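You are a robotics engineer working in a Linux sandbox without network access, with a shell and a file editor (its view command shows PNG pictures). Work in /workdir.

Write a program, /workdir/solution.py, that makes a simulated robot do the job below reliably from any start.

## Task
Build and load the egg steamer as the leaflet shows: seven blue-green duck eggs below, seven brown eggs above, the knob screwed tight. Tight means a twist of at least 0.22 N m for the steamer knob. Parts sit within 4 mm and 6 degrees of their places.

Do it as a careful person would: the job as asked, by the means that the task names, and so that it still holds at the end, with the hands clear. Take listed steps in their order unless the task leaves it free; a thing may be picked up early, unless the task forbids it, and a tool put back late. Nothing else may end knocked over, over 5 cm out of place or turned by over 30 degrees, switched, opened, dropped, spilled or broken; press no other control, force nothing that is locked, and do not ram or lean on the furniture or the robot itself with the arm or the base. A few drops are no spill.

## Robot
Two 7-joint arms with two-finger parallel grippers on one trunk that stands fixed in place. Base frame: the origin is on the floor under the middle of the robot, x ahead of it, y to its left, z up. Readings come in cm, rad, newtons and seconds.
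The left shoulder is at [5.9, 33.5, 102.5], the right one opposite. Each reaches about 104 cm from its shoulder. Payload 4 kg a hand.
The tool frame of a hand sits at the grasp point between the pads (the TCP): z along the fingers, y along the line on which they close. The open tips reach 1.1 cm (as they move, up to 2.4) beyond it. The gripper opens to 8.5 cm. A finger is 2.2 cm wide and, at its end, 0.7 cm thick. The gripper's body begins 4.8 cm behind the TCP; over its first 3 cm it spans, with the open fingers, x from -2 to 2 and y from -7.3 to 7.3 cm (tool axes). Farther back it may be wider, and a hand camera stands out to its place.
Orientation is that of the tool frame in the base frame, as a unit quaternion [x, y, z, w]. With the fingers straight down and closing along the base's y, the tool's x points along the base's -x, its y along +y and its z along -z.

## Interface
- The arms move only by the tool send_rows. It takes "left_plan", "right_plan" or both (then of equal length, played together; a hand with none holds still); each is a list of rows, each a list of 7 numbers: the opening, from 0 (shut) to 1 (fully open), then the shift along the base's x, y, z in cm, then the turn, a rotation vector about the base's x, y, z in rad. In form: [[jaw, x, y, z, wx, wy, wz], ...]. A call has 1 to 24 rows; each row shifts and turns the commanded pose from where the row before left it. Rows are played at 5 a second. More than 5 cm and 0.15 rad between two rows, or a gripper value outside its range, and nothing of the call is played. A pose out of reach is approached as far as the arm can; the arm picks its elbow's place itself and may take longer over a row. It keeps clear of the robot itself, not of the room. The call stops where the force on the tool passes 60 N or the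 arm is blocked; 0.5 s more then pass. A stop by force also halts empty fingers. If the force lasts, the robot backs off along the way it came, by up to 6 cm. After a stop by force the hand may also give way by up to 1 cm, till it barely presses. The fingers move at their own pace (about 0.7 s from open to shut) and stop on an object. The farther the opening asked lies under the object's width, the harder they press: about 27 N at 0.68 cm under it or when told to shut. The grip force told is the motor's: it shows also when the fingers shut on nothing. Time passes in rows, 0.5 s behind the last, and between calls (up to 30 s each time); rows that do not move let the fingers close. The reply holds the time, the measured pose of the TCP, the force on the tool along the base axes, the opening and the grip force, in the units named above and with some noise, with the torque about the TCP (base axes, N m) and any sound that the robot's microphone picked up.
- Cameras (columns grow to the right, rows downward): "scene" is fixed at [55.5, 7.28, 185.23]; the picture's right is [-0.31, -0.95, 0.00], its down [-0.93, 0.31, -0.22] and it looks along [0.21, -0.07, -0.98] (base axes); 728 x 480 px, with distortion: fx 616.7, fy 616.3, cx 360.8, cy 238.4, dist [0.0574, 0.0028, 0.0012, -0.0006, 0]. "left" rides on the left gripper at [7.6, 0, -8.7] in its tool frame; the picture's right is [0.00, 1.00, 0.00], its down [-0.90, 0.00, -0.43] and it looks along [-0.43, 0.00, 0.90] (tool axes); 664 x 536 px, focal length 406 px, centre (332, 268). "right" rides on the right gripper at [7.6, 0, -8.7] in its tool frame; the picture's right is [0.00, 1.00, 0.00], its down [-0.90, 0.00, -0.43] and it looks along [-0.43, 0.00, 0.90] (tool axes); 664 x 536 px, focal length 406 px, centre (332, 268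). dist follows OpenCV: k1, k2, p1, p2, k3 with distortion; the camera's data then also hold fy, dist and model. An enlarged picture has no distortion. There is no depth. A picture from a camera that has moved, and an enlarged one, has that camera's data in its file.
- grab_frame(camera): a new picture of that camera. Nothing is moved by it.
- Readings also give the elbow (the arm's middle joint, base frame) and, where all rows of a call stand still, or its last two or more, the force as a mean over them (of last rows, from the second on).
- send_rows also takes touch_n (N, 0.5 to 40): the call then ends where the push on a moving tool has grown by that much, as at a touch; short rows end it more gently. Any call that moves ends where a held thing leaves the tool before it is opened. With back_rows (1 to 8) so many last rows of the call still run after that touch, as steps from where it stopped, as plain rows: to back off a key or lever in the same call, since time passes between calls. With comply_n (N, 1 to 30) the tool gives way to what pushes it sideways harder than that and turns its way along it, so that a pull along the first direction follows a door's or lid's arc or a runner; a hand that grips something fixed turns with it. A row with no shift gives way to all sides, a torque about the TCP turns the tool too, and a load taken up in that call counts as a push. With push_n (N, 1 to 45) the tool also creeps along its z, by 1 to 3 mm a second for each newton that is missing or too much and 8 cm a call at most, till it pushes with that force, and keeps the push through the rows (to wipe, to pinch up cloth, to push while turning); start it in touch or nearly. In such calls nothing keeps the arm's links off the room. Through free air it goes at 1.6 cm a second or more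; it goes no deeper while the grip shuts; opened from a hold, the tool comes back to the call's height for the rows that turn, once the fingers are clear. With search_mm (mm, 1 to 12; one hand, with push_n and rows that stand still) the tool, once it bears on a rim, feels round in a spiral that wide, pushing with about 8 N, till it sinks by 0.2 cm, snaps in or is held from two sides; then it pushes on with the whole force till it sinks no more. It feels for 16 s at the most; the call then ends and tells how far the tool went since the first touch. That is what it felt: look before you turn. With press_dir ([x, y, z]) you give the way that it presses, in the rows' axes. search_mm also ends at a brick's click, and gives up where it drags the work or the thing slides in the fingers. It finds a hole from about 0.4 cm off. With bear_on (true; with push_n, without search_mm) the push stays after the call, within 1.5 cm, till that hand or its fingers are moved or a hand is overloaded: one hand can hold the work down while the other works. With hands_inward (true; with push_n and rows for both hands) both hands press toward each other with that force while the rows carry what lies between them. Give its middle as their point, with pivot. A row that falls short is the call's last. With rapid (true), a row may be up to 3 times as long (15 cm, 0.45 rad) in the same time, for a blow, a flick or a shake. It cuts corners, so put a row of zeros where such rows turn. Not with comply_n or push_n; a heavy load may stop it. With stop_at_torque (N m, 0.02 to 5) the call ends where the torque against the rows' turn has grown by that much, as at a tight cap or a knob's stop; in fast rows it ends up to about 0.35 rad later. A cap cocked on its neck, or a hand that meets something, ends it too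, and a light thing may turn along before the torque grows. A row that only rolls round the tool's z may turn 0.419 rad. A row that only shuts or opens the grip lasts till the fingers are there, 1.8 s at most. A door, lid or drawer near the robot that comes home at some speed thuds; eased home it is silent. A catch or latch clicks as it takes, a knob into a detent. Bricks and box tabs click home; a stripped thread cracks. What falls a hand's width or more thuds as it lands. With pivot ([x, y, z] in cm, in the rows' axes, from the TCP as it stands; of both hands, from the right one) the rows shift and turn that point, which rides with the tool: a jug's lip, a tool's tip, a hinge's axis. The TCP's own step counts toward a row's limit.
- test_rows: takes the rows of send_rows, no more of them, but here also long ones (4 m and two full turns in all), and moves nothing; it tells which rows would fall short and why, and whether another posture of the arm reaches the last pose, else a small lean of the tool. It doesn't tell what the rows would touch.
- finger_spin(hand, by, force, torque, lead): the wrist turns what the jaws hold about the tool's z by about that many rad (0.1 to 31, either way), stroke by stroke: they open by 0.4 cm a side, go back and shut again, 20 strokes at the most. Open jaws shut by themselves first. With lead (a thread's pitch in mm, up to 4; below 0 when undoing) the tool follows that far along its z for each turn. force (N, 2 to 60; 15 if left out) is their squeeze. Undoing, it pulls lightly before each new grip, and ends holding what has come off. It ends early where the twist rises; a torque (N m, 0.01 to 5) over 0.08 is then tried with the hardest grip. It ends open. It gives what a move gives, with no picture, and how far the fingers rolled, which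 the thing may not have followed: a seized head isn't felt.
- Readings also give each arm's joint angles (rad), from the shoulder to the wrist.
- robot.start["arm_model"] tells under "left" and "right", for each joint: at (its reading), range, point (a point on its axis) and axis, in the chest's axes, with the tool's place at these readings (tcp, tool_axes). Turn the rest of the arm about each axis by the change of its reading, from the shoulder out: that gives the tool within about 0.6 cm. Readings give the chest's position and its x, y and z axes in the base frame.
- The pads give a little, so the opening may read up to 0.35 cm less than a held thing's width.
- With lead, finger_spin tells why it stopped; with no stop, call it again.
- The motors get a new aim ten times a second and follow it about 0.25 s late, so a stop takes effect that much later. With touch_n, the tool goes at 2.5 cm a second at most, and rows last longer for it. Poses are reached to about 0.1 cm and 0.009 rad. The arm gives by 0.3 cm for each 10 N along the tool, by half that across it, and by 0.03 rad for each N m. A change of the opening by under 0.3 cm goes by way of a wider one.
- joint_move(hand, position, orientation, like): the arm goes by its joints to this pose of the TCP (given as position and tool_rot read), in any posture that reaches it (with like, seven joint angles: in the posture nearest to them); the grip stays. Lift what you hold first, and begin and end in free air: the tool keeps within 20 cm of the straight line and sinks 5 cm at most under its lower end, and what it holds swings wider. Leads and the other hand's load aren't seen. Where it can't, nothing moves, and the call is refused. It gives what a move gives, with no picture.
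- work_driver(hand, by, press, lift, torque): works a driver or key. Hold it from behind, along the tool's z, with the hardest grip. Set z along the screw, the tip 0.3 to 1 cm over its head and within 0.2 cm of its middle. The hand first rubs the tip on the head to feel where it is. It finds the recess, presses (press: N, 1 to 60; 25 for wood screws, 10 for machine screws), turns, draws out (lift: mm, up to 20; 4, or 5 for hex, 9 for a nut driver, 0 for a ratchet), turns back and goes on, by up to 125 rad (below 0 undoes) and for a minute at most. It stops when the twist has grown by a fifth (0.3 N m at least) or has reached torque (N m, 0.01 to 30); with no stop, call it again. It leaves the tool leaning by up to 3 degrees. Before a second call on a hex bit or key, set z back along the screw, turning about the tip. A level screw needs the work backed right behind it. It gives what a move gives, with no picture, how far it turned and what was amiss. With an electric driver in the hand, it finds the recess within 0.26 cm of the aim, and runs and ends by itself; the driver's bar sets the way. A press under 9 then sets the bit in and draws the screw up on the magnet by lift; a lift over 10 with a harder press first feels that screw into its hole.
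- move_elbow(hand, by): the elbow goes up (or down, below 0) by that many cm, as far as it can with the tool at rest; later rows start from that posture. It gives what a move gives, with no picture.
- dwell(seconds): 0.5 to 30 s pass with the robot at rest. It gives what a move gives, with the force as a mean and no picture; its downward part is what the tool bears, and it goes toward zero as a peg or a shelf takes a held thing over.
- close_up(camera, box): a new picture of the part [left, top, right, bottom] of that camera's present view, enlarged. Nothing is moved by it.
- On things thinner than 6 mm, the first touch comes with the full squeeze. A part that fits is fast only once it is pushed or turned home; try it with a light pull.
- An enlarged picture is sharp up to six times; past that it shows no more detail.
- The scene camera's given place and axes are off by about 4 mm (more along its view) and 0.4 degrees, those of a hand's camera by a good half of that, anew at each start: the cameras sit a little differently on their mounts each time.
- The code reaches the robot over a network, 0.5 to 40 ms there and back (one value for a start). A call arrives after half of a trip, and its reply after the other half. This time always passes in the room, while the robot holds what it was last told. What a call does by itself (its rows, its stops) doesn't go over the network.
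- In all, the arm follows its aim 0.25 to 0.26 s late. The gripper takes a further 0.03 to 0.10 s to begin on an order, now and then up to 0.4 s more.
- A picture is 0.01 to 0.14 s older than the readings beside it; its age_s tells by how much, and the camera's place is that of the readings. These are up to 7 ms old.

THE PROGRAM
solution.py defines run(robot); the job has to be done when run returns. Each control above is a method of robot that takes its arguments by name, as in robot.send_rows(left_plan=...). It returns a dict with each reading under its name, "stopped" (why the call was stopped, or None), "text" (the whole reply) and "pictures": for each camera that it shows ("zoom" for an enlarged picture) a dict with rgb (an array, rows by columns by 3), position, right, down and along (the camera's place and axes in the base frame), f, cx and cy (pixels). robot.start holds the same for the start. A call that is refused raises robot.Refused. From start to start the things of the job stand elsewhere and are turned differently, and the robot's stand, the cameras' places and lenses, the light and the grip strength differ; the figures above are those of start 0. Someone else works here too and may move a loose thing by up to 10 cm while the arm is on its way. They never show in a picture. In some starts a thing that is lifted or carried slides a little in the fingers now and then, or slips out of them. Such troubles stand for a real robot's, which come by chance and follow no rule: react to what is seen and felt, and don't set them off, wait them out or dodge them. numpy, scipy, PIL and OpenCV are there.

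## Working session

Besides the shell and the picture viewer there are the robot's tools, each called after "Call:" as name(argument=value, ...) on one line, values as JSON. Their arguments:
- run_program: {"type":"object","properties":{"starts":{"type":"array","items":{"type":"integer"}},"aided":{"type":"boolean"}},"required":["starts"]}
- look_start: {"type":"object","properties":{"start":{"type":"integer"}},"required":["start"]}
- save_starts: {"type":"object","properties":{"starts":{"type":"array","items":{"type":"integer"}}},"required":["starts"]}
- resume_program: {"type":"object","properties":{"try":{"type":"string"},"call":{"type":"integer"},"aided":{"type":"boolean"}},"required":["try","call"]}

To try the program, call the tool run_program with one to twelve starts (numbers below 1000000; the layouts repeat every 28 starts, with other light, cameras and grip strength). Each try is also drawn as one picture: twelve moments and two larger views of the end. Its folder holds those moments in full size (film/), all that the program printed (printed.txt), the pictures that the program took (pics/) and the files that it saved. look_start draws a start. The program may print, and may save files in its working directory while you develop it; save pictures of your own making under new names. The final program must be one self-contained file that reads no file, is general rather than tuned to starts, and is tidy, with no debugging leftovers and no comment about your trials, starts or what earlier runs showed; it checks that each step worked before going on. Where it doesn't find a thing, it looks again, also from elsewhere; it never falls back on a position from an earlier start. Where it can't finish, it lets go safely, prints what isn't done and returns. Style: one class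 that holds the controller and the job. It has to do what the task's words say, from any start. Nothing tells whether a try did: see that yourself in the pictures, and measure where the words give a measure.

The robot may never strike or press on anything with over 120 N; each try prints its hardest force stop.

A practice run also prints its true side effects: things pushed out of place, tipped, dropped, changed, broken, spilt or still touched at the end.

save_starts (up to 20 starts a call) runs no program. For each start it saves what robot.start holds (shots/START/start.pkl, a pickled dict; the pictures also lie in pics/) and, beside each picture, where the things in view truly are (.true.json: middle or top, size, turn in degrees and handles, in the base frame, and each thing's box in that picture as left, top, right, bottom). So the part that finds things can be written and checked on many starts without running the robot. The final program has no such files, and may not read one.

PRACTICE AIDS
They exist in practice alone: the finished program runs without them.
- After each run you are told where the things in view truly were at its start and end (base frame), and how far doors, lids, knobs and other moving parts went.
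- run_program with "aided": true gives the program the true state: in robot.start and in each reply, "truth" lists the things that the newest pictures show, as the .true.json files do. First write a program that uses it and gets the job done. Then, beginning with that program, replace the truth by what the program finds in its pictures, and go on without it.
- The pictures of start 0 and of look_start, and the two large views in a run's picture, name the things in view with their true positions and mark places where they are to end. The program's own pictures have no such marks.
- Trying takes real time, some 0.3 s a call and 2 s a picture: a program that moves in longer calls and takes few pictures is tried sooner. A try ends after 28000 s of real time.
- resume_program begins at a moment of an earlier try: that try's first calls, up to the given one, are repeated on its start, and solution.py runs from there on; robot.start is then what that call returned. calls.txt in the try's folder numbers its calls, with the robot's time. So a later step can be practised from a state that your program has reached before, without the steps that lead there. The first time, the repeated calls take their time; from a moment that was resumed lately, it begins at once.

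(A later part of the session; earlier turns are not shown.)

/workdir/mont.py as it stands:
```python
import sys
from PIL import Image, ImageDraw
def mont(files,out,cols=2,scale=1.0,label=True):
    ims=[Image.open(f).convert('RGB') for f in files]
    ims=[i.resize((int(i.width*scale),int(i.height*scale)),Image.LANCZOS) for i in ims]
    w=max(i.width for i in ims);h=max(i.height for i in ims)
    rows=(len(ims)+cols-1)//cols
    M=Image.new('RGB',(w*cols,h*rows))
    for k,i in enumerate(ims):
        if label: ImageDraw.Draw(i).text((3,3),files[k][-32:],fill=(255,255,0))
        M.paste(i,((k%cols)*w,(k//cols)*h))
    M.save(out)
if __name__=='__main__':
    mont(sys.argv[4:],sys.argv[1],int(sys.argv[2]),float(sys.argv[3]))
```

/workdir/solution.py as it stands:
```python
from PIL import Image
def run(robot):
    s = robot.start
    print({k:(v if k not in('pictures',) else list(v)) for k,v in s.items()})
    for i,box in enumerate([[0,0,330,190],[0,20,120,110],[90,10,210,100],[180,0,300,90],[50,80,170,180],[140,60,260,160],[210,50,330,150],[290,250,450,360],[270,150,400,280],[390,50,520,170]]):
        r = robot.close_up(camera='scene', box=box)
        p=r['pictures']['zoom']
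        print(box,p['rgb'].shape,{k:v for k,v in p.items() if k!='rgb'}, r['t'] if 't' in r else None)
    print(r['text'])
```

View /workdir/tmp/a.png

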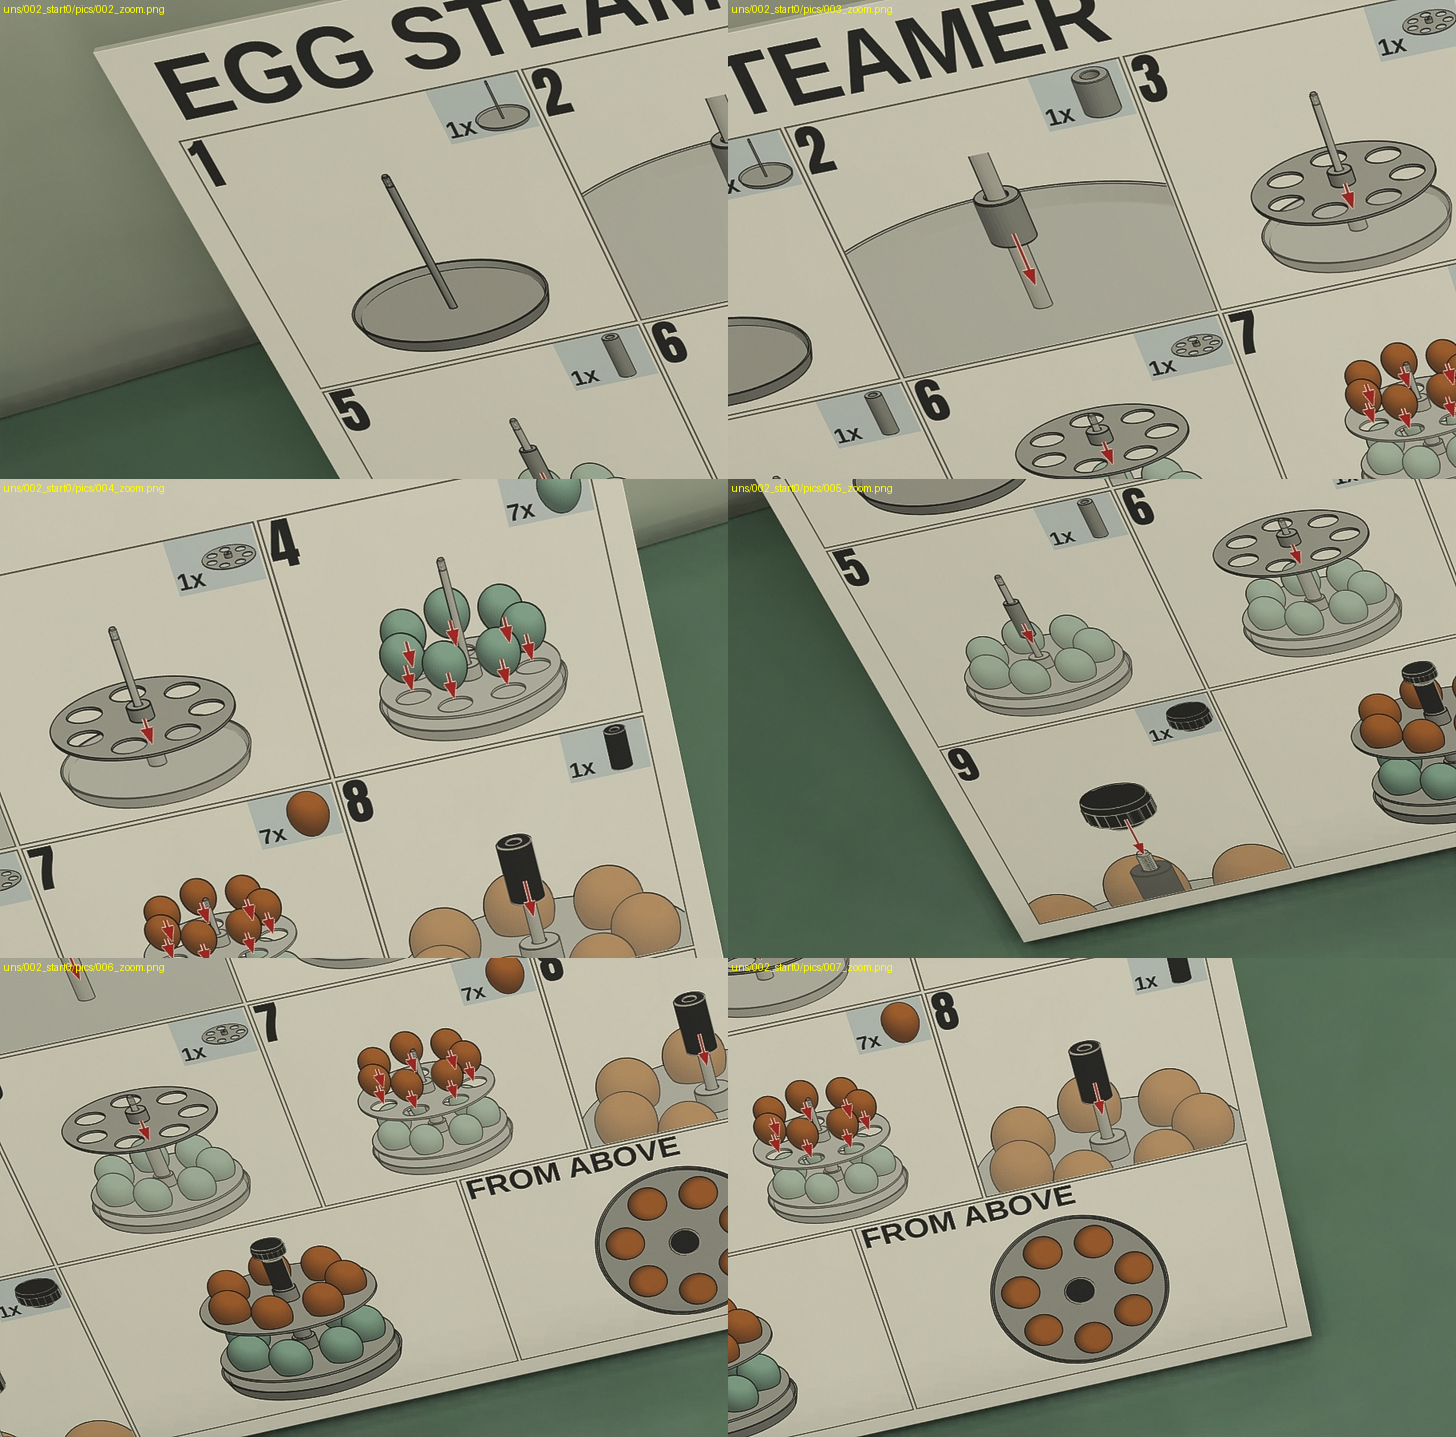

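View /workdir/tmp/b.png

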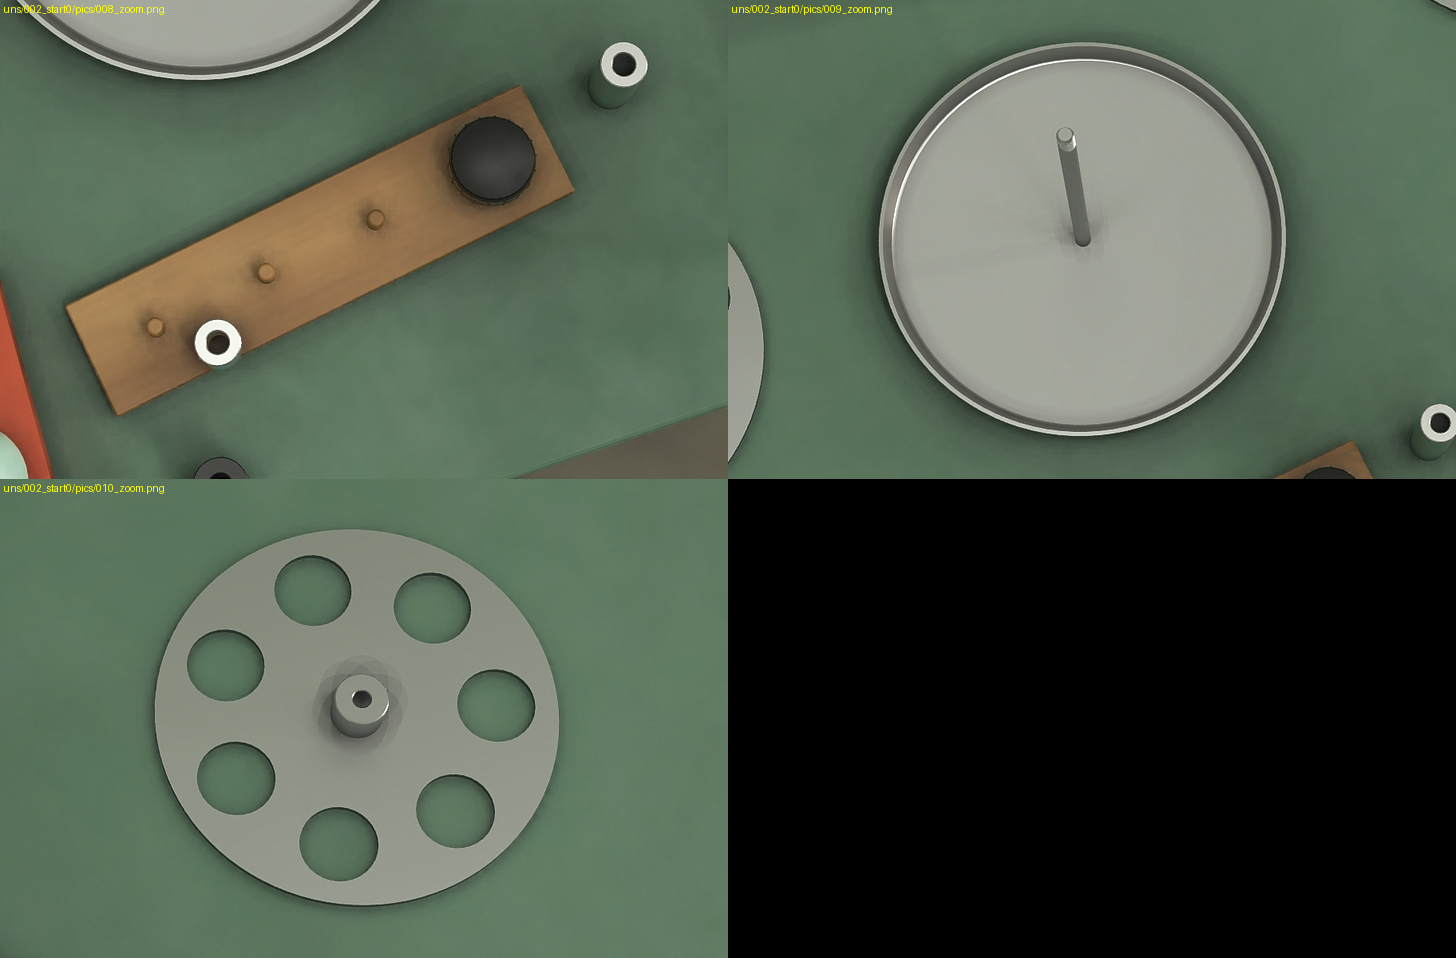

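```bash
cd /workdir; python3 mont.py tmp/a.png 2 1 shots/{1,2,3,4,5,6}/pics/000_scene.png; python3 mont.py tmp/b.png 2 1 shots/{7,8,9,10,11,12,13}/pics/000_scene.png
python3 - <<'EOF'
import json,pickle,numpy as np
for s in range(14):
    d=pickle.load(open(f'shots/{s}/start.pkl','rb'))
    p=d['pictures']['scene']
    print(s,d['left_position'],d['right_position'],d['chest position'],p['position'],p['along'],p['rgb'].shape,p['f'],d['pictures']['left']['rgb'].shape,d['pictures']['left']['f'])
    seen=[]
    for c in['scene','left','right']:
        for t in json.load(open(f'shots/{s}/pics/000_{c}.true.json'))['things']:
            k=(t['name'],tuple(t['centre']))
            if k in seen: continue
            seen.append(k)
            if 'egg' in t['name'] and 'plate' not in t['name']:
                if sum(1 for q in seen if q[0]==t['name'])>1: continue
            print('    ',t['name'],t['centre'],t['size'],t['tilt'],t['foot_top_z'])
EOF
```

```text
0 [42.48, 17.58, 106.18] [43.08, -16.06, 108.68] [-0.01, 0.01, 102.48] [ 55.5    7.28 185.23] [ 0.2097 -0.0696 -0.9753] (480, 728, 3) 616.7 (536, 664, 3) 406.0
     steamer foot [85.1, 2.9, 83.1] [20.4, 20.4, 18.3] 0 [74.0, 92.3]
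     short spacer [64.8, 8.6, 75.9] [1.9, 1.9, 2.2] 0 [74.8, 77.0]
     duck egg [63.1, 38.2, 77.8] [6.0, 4.6, 4.7] 90 [74.8, 80.8]
     egg plate [87.5, 29.3, 75.0] [19.6, 19.6, 2.0] 0 [74.0, 76.0]
     long spacer [70.0, -10.2, 76.7] [1.9, 1.9, 5.5] 0 [74.0, 79.5]
     hen egg [63.0, -20.5, 77.4] [5.6, 4.3, 4.4] 90 [74.6, 80.3]
1 [48.01, 25.46, 99.34] [51.46, -17.45, 97.89] [-0.01, -0.01, 102.47] [ 52.56  38.17 188.97] [ 0.1425 -0.2699 -0.9523] (480, 728, 3) 585.9 (536, 664, 3) 406.0
     steamer foot [75.8, 3.0, 83.1] [20.4, 20.4, 18.3] 0 [74.0, 92.3]
     short spacer [71.8, 19.9, 75.1] [1.9, 1.9, 2.2] 0 [74.0, 76.2]
     duck egg [58.1, 38.6, 77.8] [6.0, 4.6, 4.7] 90 [74.8, 80.8]
     egg plate [81.1, 41.5, 75.0] [19.6, 19.6, 2.0] 0 [74.0, 76.0]
     long spacer [54.7, 8.2, 76.7] [1.9, 1.9, 5.5] 0 [74.0, 79.5]
     hen egg [55.8, -12.5, 77.4] [5.6, 4.3, 4.4] 90 [74.6, 80.3]
2 [50.18, 20.86, 100.09] [44.24, -12.5, 104.55] [-0.0, -0.02, 102.48] [ 45.32  -9.55 180.38] [ 0.3053  0.2163 -0.9273] (480, 728, 3) 483.0 (536, 664, 3) 406.0
     steamer foot [82.8, 5.4, 83.1] [20.4, 20.4, 18.3] 0 [74.0, 92.3]
     short spacer [57.5, 29.0, 75.1] [1.9, 1.9, 2.2] 0 [74.0, 76.2]
     duck egg [63.1, 40.8, 77.8] [6.0, 4.6, 4.7] 90 [74.8, 80.8]
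     egg plate [84.7, 32.2, 75.0] [19.6, 19.6, 2.0] 0 [74.0, 76.0]
     long spacer [68.0, 13.5, 76.7] [1.9, 1.9, 5.5] 0 [74.0, 79.5]
     hen egg [64.5, -14.4, 77.4] [5.6, 4.3, 4.4] 90 [74.6, 80.3]
3 [49.44, 22.55, 101.92] [51.02, -18.76, 102.21] [0.02, 0.01, 102.47] [ 49.65  32.29 181.89] [ 0.1397 -0.2795 -0.9499] (480, 728, 3) 533.9 (536, 664, 3) 406.0
     steamer foot [82.6, 1.5, 83.1] [20.4, 20.4, 18.3] 0 [74.0, 92.3]
     short spacer [55.0, -11.0, 75.1] [1.9, 1.9, 2.2] 0 [74.0, 76.2]
     duck egg [58.5, 37.1, 77.8] [6.0, 4.6, 4.7] 90 [74.8, 80.8]
     egg plate [82.9, 29.7, 75.0] [19.6, 19.6, 2.0] 0 [74.0, 76.0]
     long spacer [59.0, -5.0, 77.5] [1.9, 1.9, 5.5] 0 [74.8, 80.3]
     hen egg [56.1, -17.4, 77.4] [5.6, 4.3, 4.4] 90 [74.6, 80.3]
4 [52.83, 33.72, 101.24] [53.58, -9.04, 100.5] [0.0, 0.02, 102.47] [ 55.31   9.4  188.62] [ 0.1152 -0.0021 -0.9933] (480, 728, 3) 473.0 (536, 664, 3) 406.0
     steamer foot [76.3, 8.9, 83.1] [20.4, 20.4, 18.3] 0 [74.0, 92.3]
     short spacer [61.0, 6.1, 75.9] [1.9, 1.9, 2.2] 0 [74.8, 77.0]
     duck egg [57.7, 45.9, 77.8] [6.0, 4.6, 4.7] 90 [74.8, 80.8]
     egg plate [82.7, 33.7, 75.0] [19.6, 19.6, 2.0] 0 [74.0, 76.0]
     long spacer [53.1, 15.9, 74.9] [1.9, 1.9, 5.5] 90 [73.6, 76.1]
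     hen egg [60.5, -7.9, 77.4] [5.6, 4.3, 4.4] 90 [74.6, 80.3]
5 [53.52, 32.68, 99.23] [42.21, -18.29, 108.79] [0.01, 0.01, 102.48] [ 40.49 -17.17 181.28] [ 0.2657  0.2739 -0.9243] (480, 728, 3) 457.5 (536, 664, 3) 406.0
     steamer foot [80.5, 6.0, 83.1] [20.4, 20.4, 18.3] 0 [74.0, 92.3]
     short spacer [66.8, 1.0, 75.1] [1.9, 1.9, 2.2] 0 [74.0, 76.2]
     duck egg [59.8, 44.7, 77.8] [6.0, 4.6, 4.7] 90 [74.8, 80.8]
     egg plate [82.9, 36.3, 75.0] [19.6, 19.6, 2.0] 0 [74.0, 76.0]
     long spacer [60.9, 9.8, 77.5] [1.9, 1.9, 5.5] 0 [74.8, 80.3]
     hen egg [61.6, -12.1, 77.4] [5.6, 4.3, 4.4] 90 [74.6, 80.3]
6 [50.43, 20.27, 101.79] [52.0, -15.77, 100.6] [0.01, -0.01, 102.49] [ 57.24   8.09 192.84] [ 0.0913  0.0374 -0.9951] (480, 728, 3) 385.2 (536, 664, 3) 406.0
     steamer foot [80.0, 5.0, 83.1] [20.4, 20.4, 18.3] 0 [74.0, 92.3]
     short spacer [63.0, -4.4, 75.9] [1.9, 1.9, 2.2] 0 [74.8, 77.0]
     duck egg [60.9, 40.1, 77.8] [6.0, 4.6, 4.7] 90 [74.8, 80.8]
     egg plate [85.8, 35.6, 75.0] [19.6, 19.6, 2.0] 0 [74.0, 76.0]
     long spacer [67.0, 3.9, 76.7] [1.9, 1.9, 5.5] 0 [74.0, 79.5]
     hen egg [63.3, -16.3, 77.4] [5.6, 4.3, 4.4] 90 [74.6, 80.3]
7 [53.19, 11.2, 98.8] [46.74, -27.7, 106.58] [-0.01, 0.0, 102.48] [ 53.24  10.31 188.51] [ 0.1579 -0.0955 -0.9828] (480, 728, 3) 603.5 (536, 664, 3) 406.0
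     steamer foot [75.0, -3.9, 83.1] [20.4, 20.4, 18.3] 0 [74.0, 92.3]
     short spacer [60.6, 7.2, 75.1] [1.9, 1.9, 2.2] 0 [74.0, 76.2]
     duck egg [57.4, 32.1, 77.8] [6.0, 4.6, 4.7] 90 [74.8, 80.8]
     egg plate [82.5, 24.9, 75.0] [19.6, 19.6, 2.0] 0 [74.0, 76.0]
     long spacer [59.8, 2.4, 77.5] [1.9, 1.9, 5.5] 0 [74.8, 80.3]
     hen egg [64.0, -25.5, 77.4] [5.6, 4.3, 4.4] 90 [74.6, 80.3]
8 [53.68, 8.45, 101.07] [49.25, -35.34, 106.75] [0.01, -0.0, 102.49] [ 52.56 -39.04 179.66] [ 0.108   0.2907 -0.9507] (480, 728, 3) 410.9 (536, 664, 3) 406.0
     steamer foot [80.9, -5.8, 83.1] [20.4, 20.4, 18.3] 0 [74.0, 92.3]
     short spacer [59.0, -6.6, 75.9] [1.9, 1.9, 2.2] 0 [74.8, 77.0]
     duck egg [58.1, 25.8, 77.8] [6.0, 4.6, 4.7] 90 [74.8, 80.8]
     egg plate [79.6, 21.7, 75.0] [19.6, 19.6, 2.0] 0 [74.0, 76.0]
     long spacer [64.1, 33.1, 76.7] [1.9, 1.9, 5.5] 0 [74.0, 79.5]
     hen egg [58.0, -30.7, 77.4] [5.6, 4.3, 4.4] 90 [74.6, 80.3]
9 [52.02, 15.68, 99.02] [46.95, -27.41, 107.99] [-0.02, -0.01, 102.48] [ 55.17  -8.71 185.87] [ 0.1563  0.0138 -0.9876] (480, 728, 3) 537.6 (536, 664, 3) 406.0
     steamer foot [84.4, -5.5, 83.1] [20.4, 20.4, 18.3] 0 [74.0, 92.3]
     short spacer [69.2, -9.5, 75.9] [1.9, 1.9, 2.2] 0 [74.8, 77.0]
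     duck egg [63.1, 30.8, 77.8] [6.0, 4.6, 4.7] 90 [74.8, 80.8]
     egg plate [84.6, 24.3, 75.0] [19.6, 19.6, 2.0] 0 [74.0, 76.0]
     long spacer [59.9, -12.9, 76.7] [1.9, 1.9, 5.5] 0 [74.0, 79.5]
     hen egg [64.2, -22.9, 77.4] [5.6, 4.3, 4.4] 90 [74.6, 80.3]
10 [52.31, 14.71, 100.92] [49.31, -22.79, 104.0] [-0.0, -0.0, 102.47] [ 46.98  24.31 184.38] [ 0.1714 -0.235  -0.9568] (480, 728, 3) 515.6 (536, 664, 3) 406.0
     steamer foot [79.8, -5.6, 83.1] [20.4, 20.4, 18.3] 0 [74.0, 92.3]
     short spacer [65.4, 4.0, 75.1] [1.9, 1.9, 2.2] 0 [74.0, 76.2]
     duck egg [55.6, 34.8, 77.8] [6.0, 4.6, 4.7] 90 [74.8, 80.8]
     egg plate [79.5, 28.8, 75.0] [19.6, 19.6, 2.0] 0 [74.0, 76.0]
     long spacer [54.5, 9.9, 76.7] [1.9, 1.9, 5.5] 0 [74.0, 79.5]
     hen egg [62.5, -23.7, 77.4] [5.6, 4.3, 4.4] 90 [74.6, 80.3]
11 [42.33, 17.99, 108.68] [48.13, -25.22, 100.65] [-0.0, 0.01, 102.48] [ 41.52  27.43 186.74] [ 0.2167 -0.1709 -0.9612] (480, 728, 3) 533.3 (536, 664, 3) 406.0
     steamer foot [76.7, 0.6, 83.1] [20.4, 20.4, 18.3] 0 [74.0, 92.3]
     short spacer [62.5, 6.8, 74.9] [1.9, 1.9, 2.2] 90 [73.6, 76.1]
     duck egg [61.8, 39.8, 77.8] [6.0, 4.6, 4.7] 90 [74.8, 80.8]
     egg plate [87.2, 28.7, 75.0] [19.6, 19.6, 2.0] 0 [74.0, 76.0]
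     long spacer [63.1, -4.8, 76.7] [1.9, 1.9, 5.5] 0 [74.0, 79.5]
     hen egg [56.7, -19.8, 77.4] [5.6, 4.3, 4.4] 90 [74.6, 80.3]
12 [48.34, 24.81, 103.45] [50.48, -20.13, 104.83] [-0.0, -0.01, 102.48] [ 50.07  22.07 179.79] [ 0.1434 -0.1674 -0.9754] (480, 728, 3) 542.9 (536, 664, 3) 406.0
     steamer foot [74.1, 7.3, 83.1] [20.4, 20.4, 18.3] 0 [74.0, 92.3]
     short spacer [54.5, -8.8, 75.1] [1.9, 1.9, 2.2] 0 [74.0, 76.2]
     duck egg [58.1, 40.8, 77.8] [6.0, 4.6, 4.7] 90 [74.8, 80.8]
     egg plate [79.5, 29.5, 75.0] [19.6, 19.6, 2.0] 0 [74.0, 76.0]
     long spacer [51.3, 11.5, 76.7] [1.9, 1.9, 5.5] 0 [74.0, 79.5]
     hen egg [59.0, -16.1, 77.4] [5.6, 4.3, 4.4] 90 [74.6, 80.3]
13 [43.8, 14.03, 106.88] [48.49, -24.58, 107.27] [0.0, 0.0, 102.48] [ 49.62  25.71 177.28] [ 0.1484 -0.2352 -0.9605] (480, 728, 3) 522.9 (536, 664, 3) 406.0
     steamer foot [78.1, 0.9, 83.1] [20.4, 20.4, 18.3] 0 [74.0, 92.3]
     short spacer [54.3, 8.8, 75.1] [1.9, 1.9, 2.2] 0 [74.0, 76.2]
     duck egg [57.0, 35.6, 77.8] [6.0, 4.6, 4.7] 90 [74.8, 80.8]
     egg plate [79.1, 26.6, 75.0] [19.6, 19.6, 2.0] 0 [74.0, 76.0]
     long spacer [63.9, -6.2, 76.7] [1.9, 1.9, 5.5] 0 [74.0, 79.5]
     hen egg [58.5, -16.6, 77.4] [5.6, 4.3, 4.4] 90 [74.6, 80.3]
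```

View /workdir/tmp/a.png

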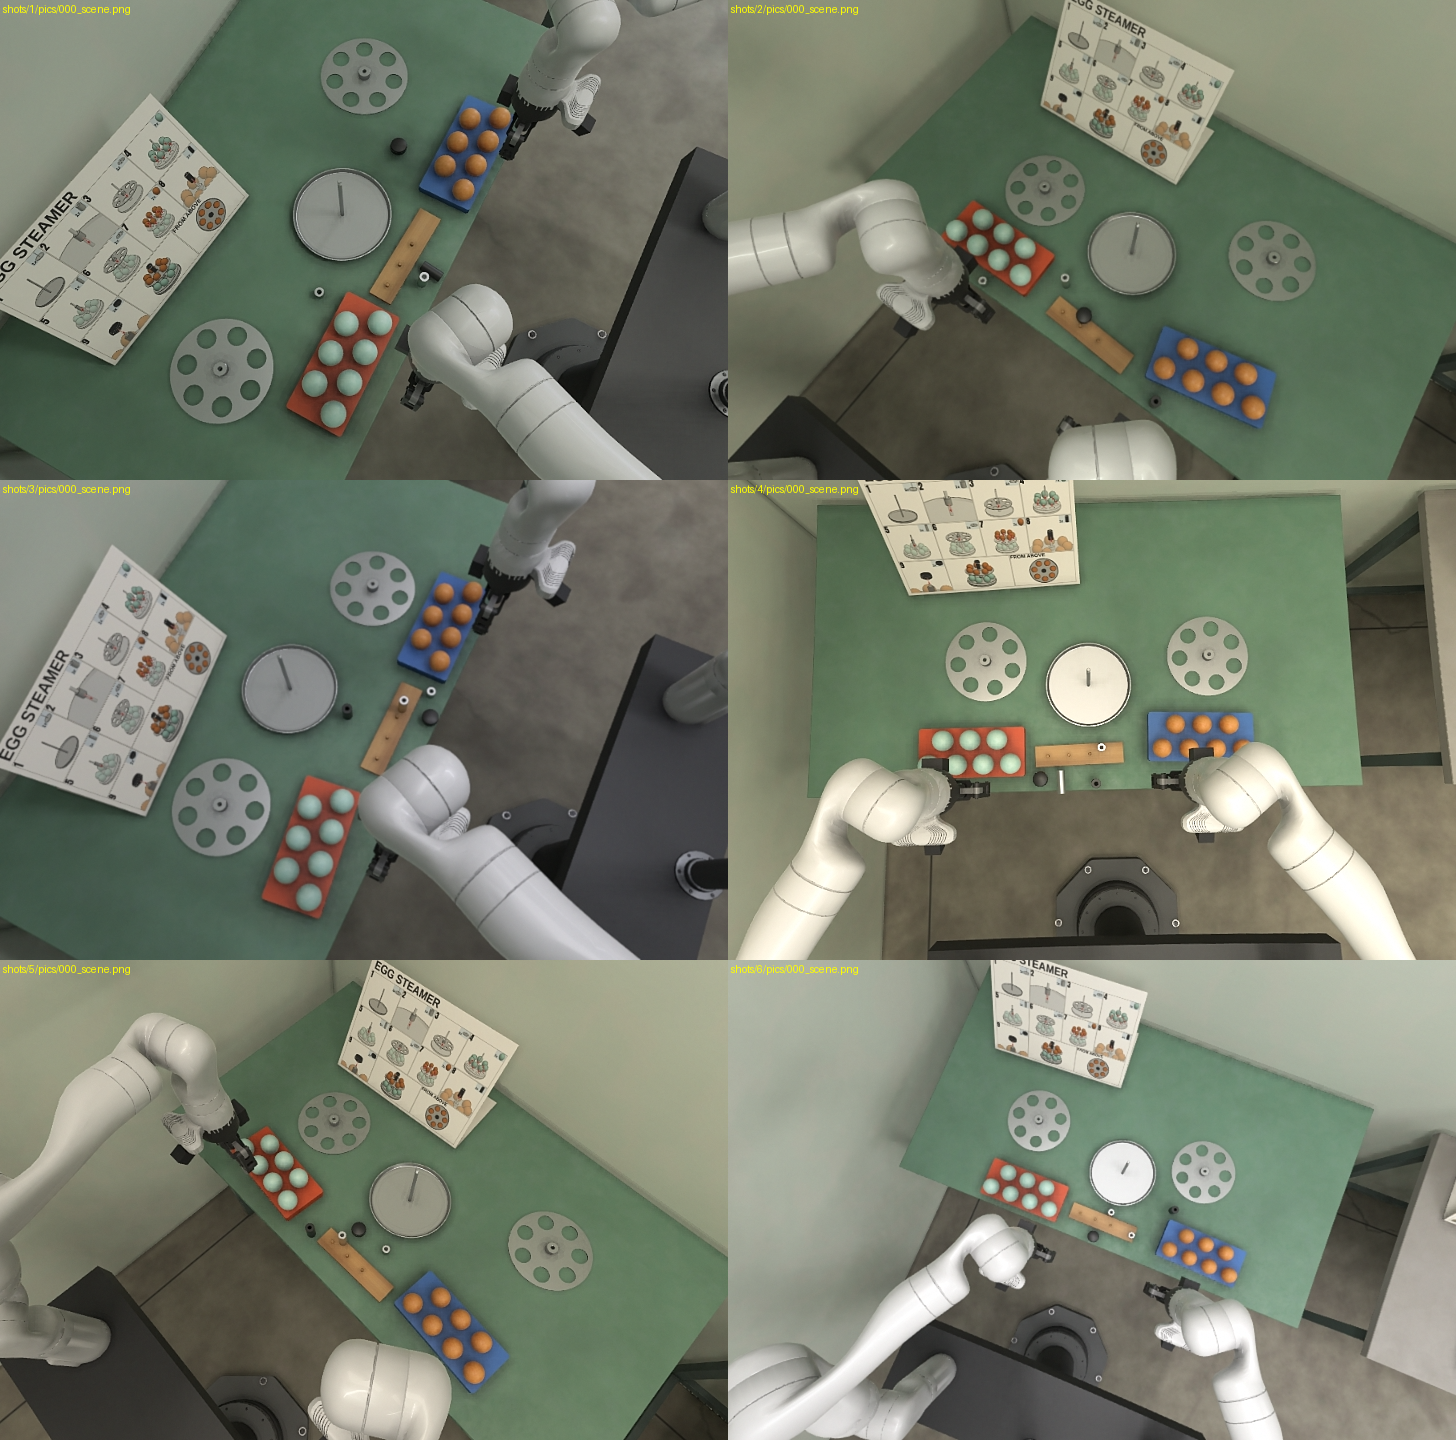

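View /workdir/tmp/b.png

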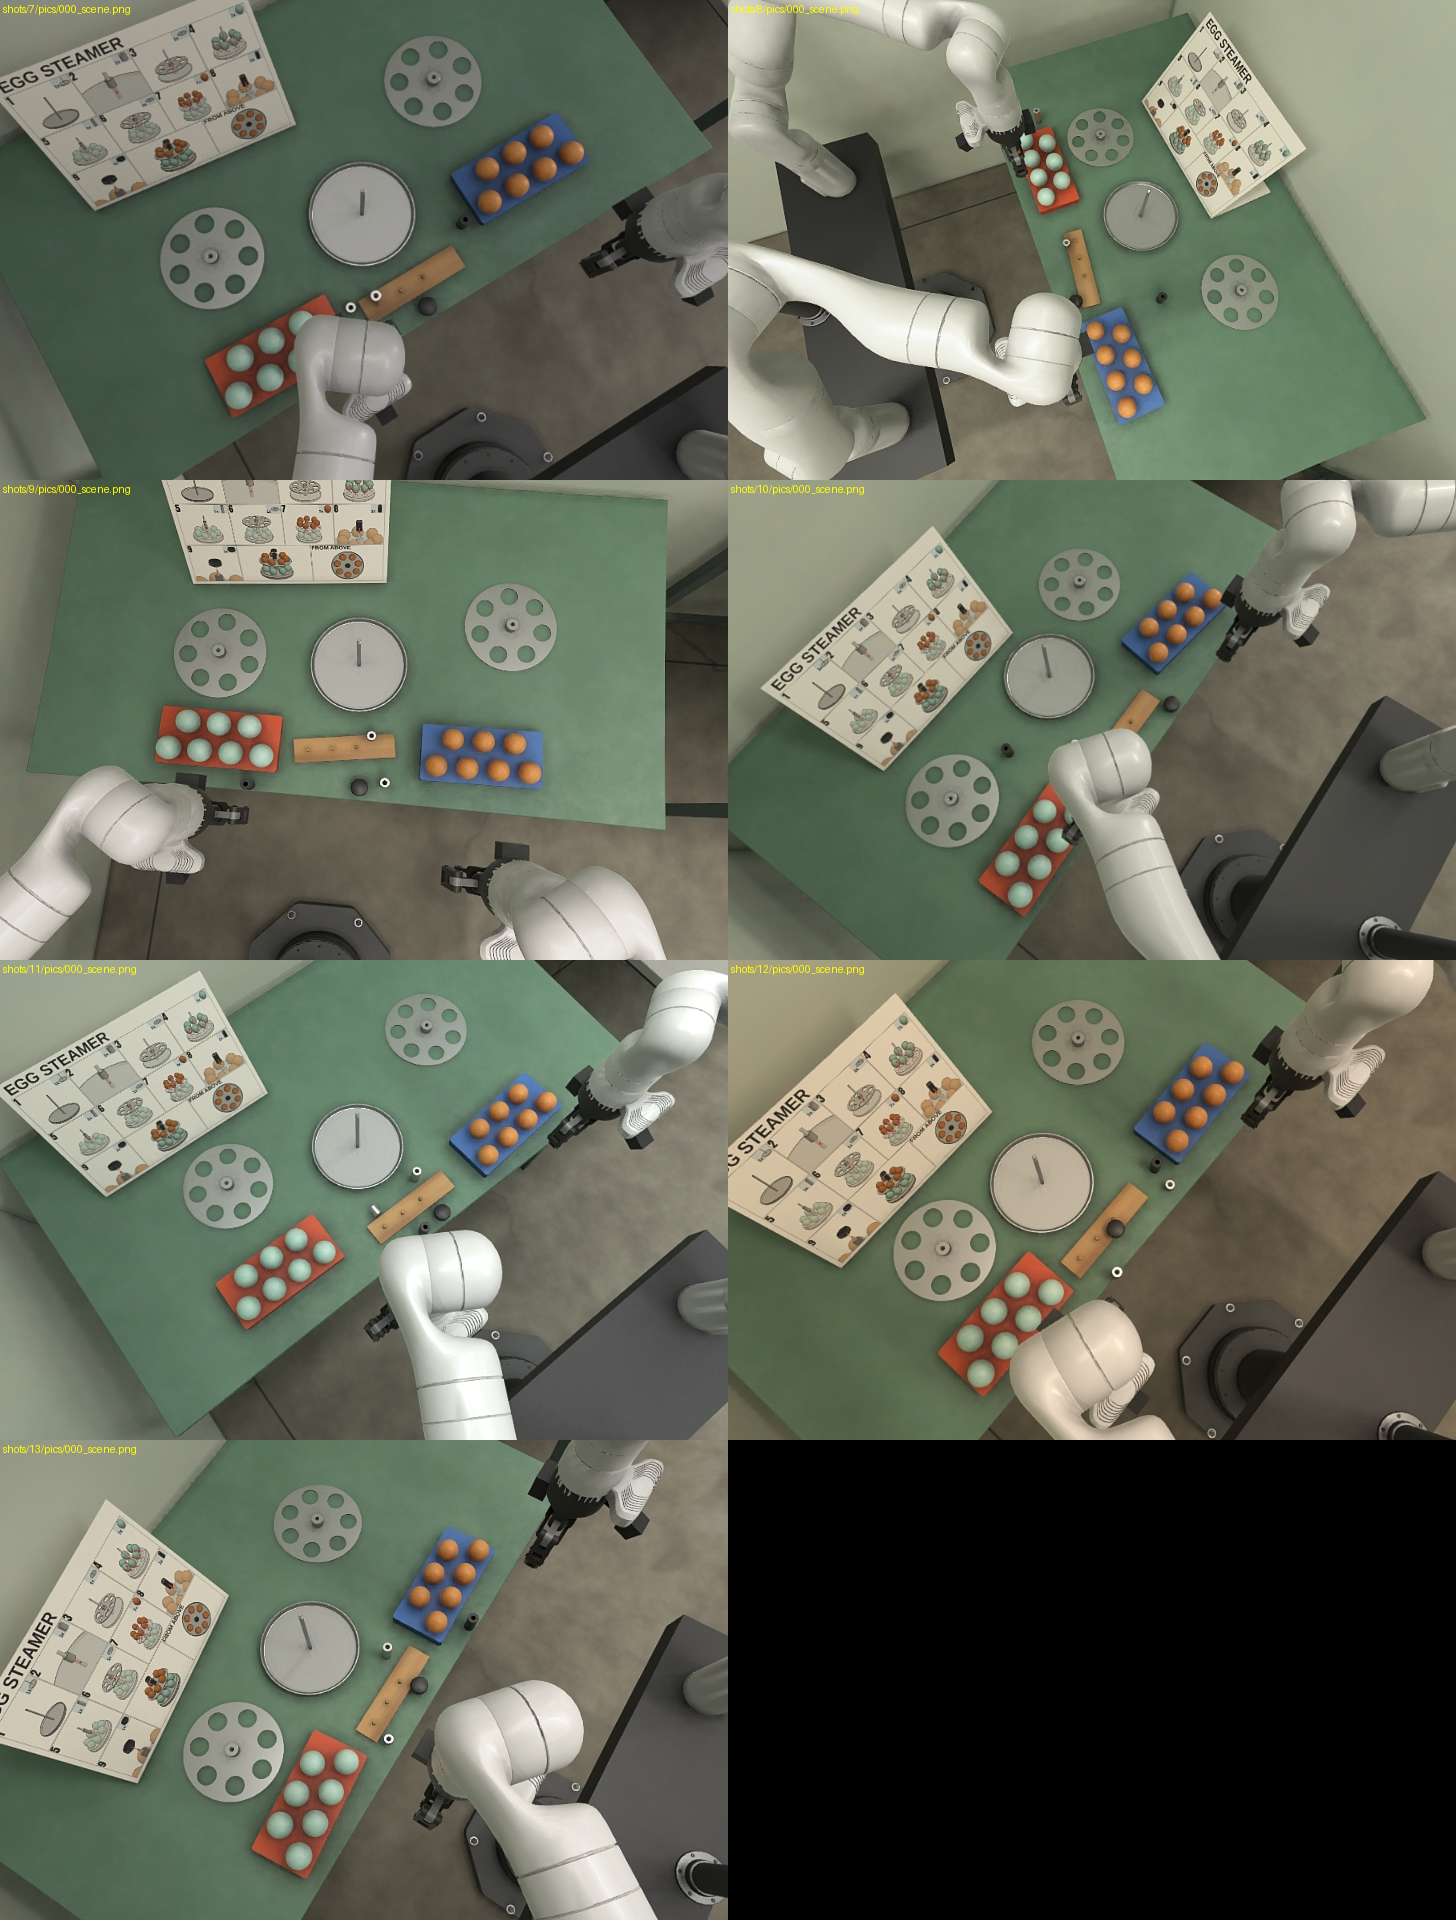

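```bash
cd /workdir; cat > lib0.py <<'EOF'
import numpy as np, time, pickle
from scipy.spatial.transform import Rotation as Rot
from PIL import Image
np.set_printoptions(precision=3,suppress=True,linewidth=170)
def frame(az,tilt,flip=False):
    """tool frame: fingers lean forward along azimuth az (deg) by tilt (deg); camera low unless flip"""
    R=Rot.from_euler('z',az,degrees=True)*Rot.from_euler('y',-tilt,degrees=True)*Rot.from_quat([0,1,0,0])
    if flip: R=R*Rot.from_euler('z',180,degrees=True)
    return R
class B:
    def __init__(s,robot):
        s.r=robot; s.st=dict(robot.start); s.jaw={h:min(1,s.st[h+'_gripper_width']/8.5) for h in('left','right')}
        for h in s.jaw:
            if s.st[h+'_grip_force']>1: s.jaw[h]=0
    def up(s,rep):
        s.st.update({k:v for k,v in rep.items()}); return rep
    def pos(s,h): return np.array(s.st[h+'_position'])
    def rot(s,h): return Rot.from_quat(s.st[h+'_tool_rot'])
    def rows(s,h,rows,**kw):
        return s.up(s.r.send_rows(**{h+'_plan':[[float(x) for x in r] for r in rows]},**kw))
    def go(s,h,p=None,R=None,jaw=None,step=3.0,ang=0.12,tip=0.0,**kw):
        p0,R0=s.pos(h),s.rot(h)
        R=R0 if R is None else R
        off=np.array([0,0,tip])
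        a=p0+R0.apply(off); p=a if p is None else np.array(p,float)
        if jaw is not None: s.jaw[h]=jaw
        w=(R*R0.inv()).as_rotvec()
        n=max(1,int(np.ceil(max(np.linalg.norm(p-a)/step,np.linalg.norm(w)/ang))))
        pts=[a+(p-a)*k/n-(Rot.from_rotvec(w*k/n)*R0).apply(off) for k in range(n+1)]
        rows=[[s.jaw[h],*(pts[k+1]-pts[k]),*(w/n)] for k in range(n)]
        for k in range(0,n,24):
            rep=s.rows(h,rows[k:k+24],**kw)
            if rep['stopped']: break
        e=s.pos(h)+s.rot(h).apply(off)-p; ea=np.degrees((s.rot(h)*R.inv()).magnitude())
        print(f"go {h} t={rep['t']} to {p} err {e} {ea:.2f} F {rep[h+'_wrist_force']} w {rep[h+'_gripper_width']} g {rep[h+'_grip_force']} stop {rep['stopped']}")
        return rep
    def grip(s,h,w):
        s.jaw[h]=float(np.clip(w/8.5,0,1)); rep=s.rows(h,[[s.jaw[h],0,0,0,0,0,0]]*2)
        print(f"grip {h} t={rep['t']} {w} -> w {rep[h+'_gripper_width']} g {rep[h+'_grip_force']} F {rep[h+'_wrist_force']}")
        return rep
    def pic(s,c,box=None):
        rep=s.r.grab_frame(camera=c) if box is None else s.r.close_up(camera=c,box=[float(b) for b in box])
        p=list(rep['pictures'].values())[0]; s.last=rep
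        return p
def proj(p,X):
    d=np.array(X,float)-p['position']; z=d@p['along']
    return np.stack([p['cx']+p['f']*(d@p['right'])/z,p['cy']+p['f']*(d@p['down'])/z],-1)
EOF
cat > e1.py <<'EOF'
def run(robot):
    b=B(robot)
    p=b.pic('scene',[290,250,450,360]); print(b.last.get('truth'))
    t=time.time()
    rep=b.go('right',[50,-25,100],frame(0,0)); print(rep['text']); print(list(rep['pictures']),time.time()-t)
    b.go('left',[50,10,112],frame(-90,64.5))
    print(b.st['left_joint angles'])
    b.pic('left')
    b.go('right',[50,-25,100],frame(90,0))
    for w in(8.5,5.5,2.6,0):
        b.grip('right',w); b.pic('left'); print(b.pos('right'),b.rot('right').as_quat())
    b.go('right',[50,-25,100],frame(-90,0))
    b.pic('left')
    b.pic('right')
    print(b.st['right_joint angles'])
    print(robot.test_rows(right_plan=[[1,35,28,-7,0,0,0]])['text'])
EOF
cat lib0.py e1.py > solution.py
```

```text
(no output)
```

Call:
run_program(starts=[0], aided=true)

```text
start 0: the program ran to its end; ended at 20 s after 17 calls; force stops 0; side effects: none; picture: runs/003_start0/film.png
truly, at the start (base frame, cm): steamer foot middle [85.1, 2.9, 83.1], turned -99.0 degrees; short spacer middle [64.8, 8.6, 75.9], turned -87.0 degrees; duck egg middle [63.1, 38.2, 77.8], turned 7.0 degrees; duck egg middle [62.9, 32.0, 77.8], turned -11.0 degrees; duck egg middle [62.7, 25.8, 77.8], turned 7.0 degrees; duck egg middle [62.5, 19.6, 77.8], turned 22.0 degrees; duck egg middle [68.6, 34.9, 77.9], turned 5.0 degrees; duck egg middle [68.4, 28.7, 77.8], turned 178.0 degrees; duck egg middle [68.2, 22.5, 77.9], turned -8.0 degrees; egg plate middle [87.5, 29.3, 75.0], turned 8.0 degrees; long spacer middle [70.0, -10.2, 76.7], turned 82.0 degrees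; hen egg middle [63.0, -20.5, 77.4], turned 86.0 degrees; hen egg middle [62.5, -26.7, 77.5], turned -47.0 degrees; hen egg middle [62.1, -32.9, 77.5], turned 39.0 degrees; hen egg middle [61.7, -39.1, 77.4], turned -151.0 degrees; hen egg middle [68.3, -24.0, 77.5], turned 16.0 degrees
truly, at the end (base frame, cm): steamer foot middle [85.1, 2.9, 83.1], turned -99.0 degrees; short spacer middle [64.8, 8.6, 75.9], turned -87.0 degrees; duck egg middle [63.1, 38.2, 77.8], turned 7.0 degrees; duck egg middle [62.9, 32.0, 77.8], turned -11.0 degrees; duck egg middle [62.7, 25.8, 77.8], turned 7.0 degrees; duck egg middle [62.5, 19.6, 77.8], turned 22.0 degrees; duck egg middle [68.6, 34.9, 77.9], turned 5.0 degrees; duck egg middle [68.4, 28.7, 77.8], turned 178.0 degrees; duck egg middle [68.2, 22.5, 77.9], turned -8.0 degrees; egg plate middle [87.5, 29.3, 75.0], turned 8.0 degrees; long spacer middle [70.0, -10.2, 76.7], turned 82.0 degrees; hen egg middle [63.0, -20.5, 77.4], turned 86.0 degrees; hen egg middle [62.5, -26.7, 77.5], turned -47.0 degrees; hen egg middle [62.1, -32.9, 77.5], turned 39.0 degrees; hen egg middle [61.7, -39.1, 77.4], turned -151.0 degrees; hen egg middle [68.3, -24.0, 77.5], turned 16.0 degrees
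0, 'foot_top_z': [74.6, 80.3]}, {'name': 'hen egg', 'centre': [62.5, -26.7, 77.5], 'size': [5.6, 4.3, 4.4], 'yaw': -47.0, 'tilt': 90, 'foot_top_z': [74.6, 80.3]}, {'name': 'hen egg', 'centre': [62.1, -32.9, 77.5], 'size': [5.6, 4.3, 4.4], 'yaw': 39.0, 'tilt': 90, 'foot_top_z': [74.6, 80.3]}, {'name': 'hen egg', 'centre': [61.7, -39.1, 77.4], 'size': [5.6, 4.3, 4.4], 'yaw': -151.0, 'tilt': 90, 'foot_top_z': [74.6, 80.3]}, {'name': 'hen egg', 'centre': [68.3, -24.0, 77.5], 'size': [5.6, 4.3, 4.4], 'yaw': 16.0, 'tilt': 90, 'foot_top_z': [74.7, 80.3]}]
go right t=1.7 to [ 50. -25. 100.] err [-0.02 -0.06  0.03] 0.16 F [-0.8, 0.5, 0.6] w 8.53 g 0.0 stop None
t: 1.7
left_position: [42.48, 17.58, 106.19]
left_tool_rot: [0.0, 1.0, 0.0, 0.0]
left_wrist_force: [-0.9, 0.2, -0.3]
left_wrist_torque: [0.0, 0.02, 0.0]
left_gripper_width: 8.51
left_grip_force: 0.0
left_joint angles: [-0.101, 0.272, -0.656, 1.55, 0.168, 1.375, 2.573]
left_elbow: [16.87, 34.8, 143.12]
right_position: [49.98, -25.06, 100.03]
right_tool_rot: [0.0, 1.0, 0.001, -0.001]
right_wrist_force: [-0.8, 0.5, 0.6]
right_wrist_torque: [0.0, -0.01, -0.01]
right_gripper_width: 8.53
right_grip_force: 0.0
right_joint angles: [-0.297, 0.464, -0.714, 1.531, 0.309, 1.265, 2.681]
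right_elbow: [23.61, -38.91, 140.21]
right joints allow a turn about the tool's z of: [6.283, -1.047]
chest position: [-0.01, 0.01, 102.48]
chest axes: [[1.0, 0.0, 0.0], [0.0, 1.0, 0.0], [0.0, 0.0, 1.0]]
[] 1.9122509956359863
go left t=6.4 to [ 50.  10. 112.] err [-0.82  0.6  -0.53] 8.87 F [-0.6, 0.2, 0.1] w 8.51 g 0.1 stop None
[-0.108, 1.738, -3.058, 1.744, 1.553, 2.011, 3.06]
go right t=9.2 to [ 50. -25. 100.] err [-0.07 -0.05 -0.13] 22.84 F [-0.4, -0.4, -0.1] w 8.53 g 0.1 stop None
grip right t=10.2 8.5 -> w 8.53 g 0.0 F [-0.7, -0.1, 0.3]
[ 49.9  -25.02  99.88] [-0.554  0.832 -0.002  0.003]
grip right t=11.8 5.5 -> w 5.5 g 0.0 F [-0.4, 0.2, -0.4]
[ 49.9  -25.02  99.88] [-0.554  0.832 -0.002  0.003]
grip right t=13.2 2.6 -> w 2.59 g 0.0 F [-0.5, 0.3, -0.2]
[ 49.9  -25.02  99.89] [-0.554  0.832 -0.002  0.003]
grip right t=14.4 0 -> w 0.0 g 20.0 F [0.4, -0.2, -0.5]
[ 49.9  -25.02  99.89] [-0.554  0.832 -0.002  0.003]
go right t=19.6 to [ 50. -25. 100.] err [-0.13  0.07 -0.1 ] 0.28 F [0.1, -0.3, -0.4] w 0.0 g 19.7 stop None
[-0.559, 0.749, -1.377, 1.534, 0.738, 1.461, 0.723]
right hand would fall short: row 1 (row 1: joint 4 at its end (1 is at the shoulder); short by 17.8 cm and 0.0 rad; no clear posture reaches the last pose from here)
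```

```bash
cd /workdir; ls runs/003_start0/pics; cat runs/003_start0/calls.txt | cut -c1-150; python3 mont.py tmp/a.png 3 1 runs/003_start0/pics/00[2-8]_*.png
```

```text
000_left.json
000_left.png
000_right.json
000_right.png
000_scene.json
000_scene.png
001_zoom.json
001_zoom.png
005_left.json
005_left.png
008_left.json
008_left.png
011_left.json
011_left.png
013_left.json
013_left.png
015_left.json
015_left.png
018_left.json
018_left.png
019_right.json
019_right.png
1 0.1 s close_up
2 1.7 s send_rows
3 6.4 s send_rows
4 6.4 s grab_frame
5 9.2 s send_rows
6 10.2 s send_rows
7 10.2 s grab_frame
8 11.8 s send_rows
9 11.8 s grab_frame
10 13.2 s send_rows
11 13.2 s grab_frame
12 14.4 s send_rows
13 14.4 s grab_frame
14 19.6 s send_rows
15 19.6 s grab_frame
16 19.7 s grab_frame
17 19.8 s test_rows
```

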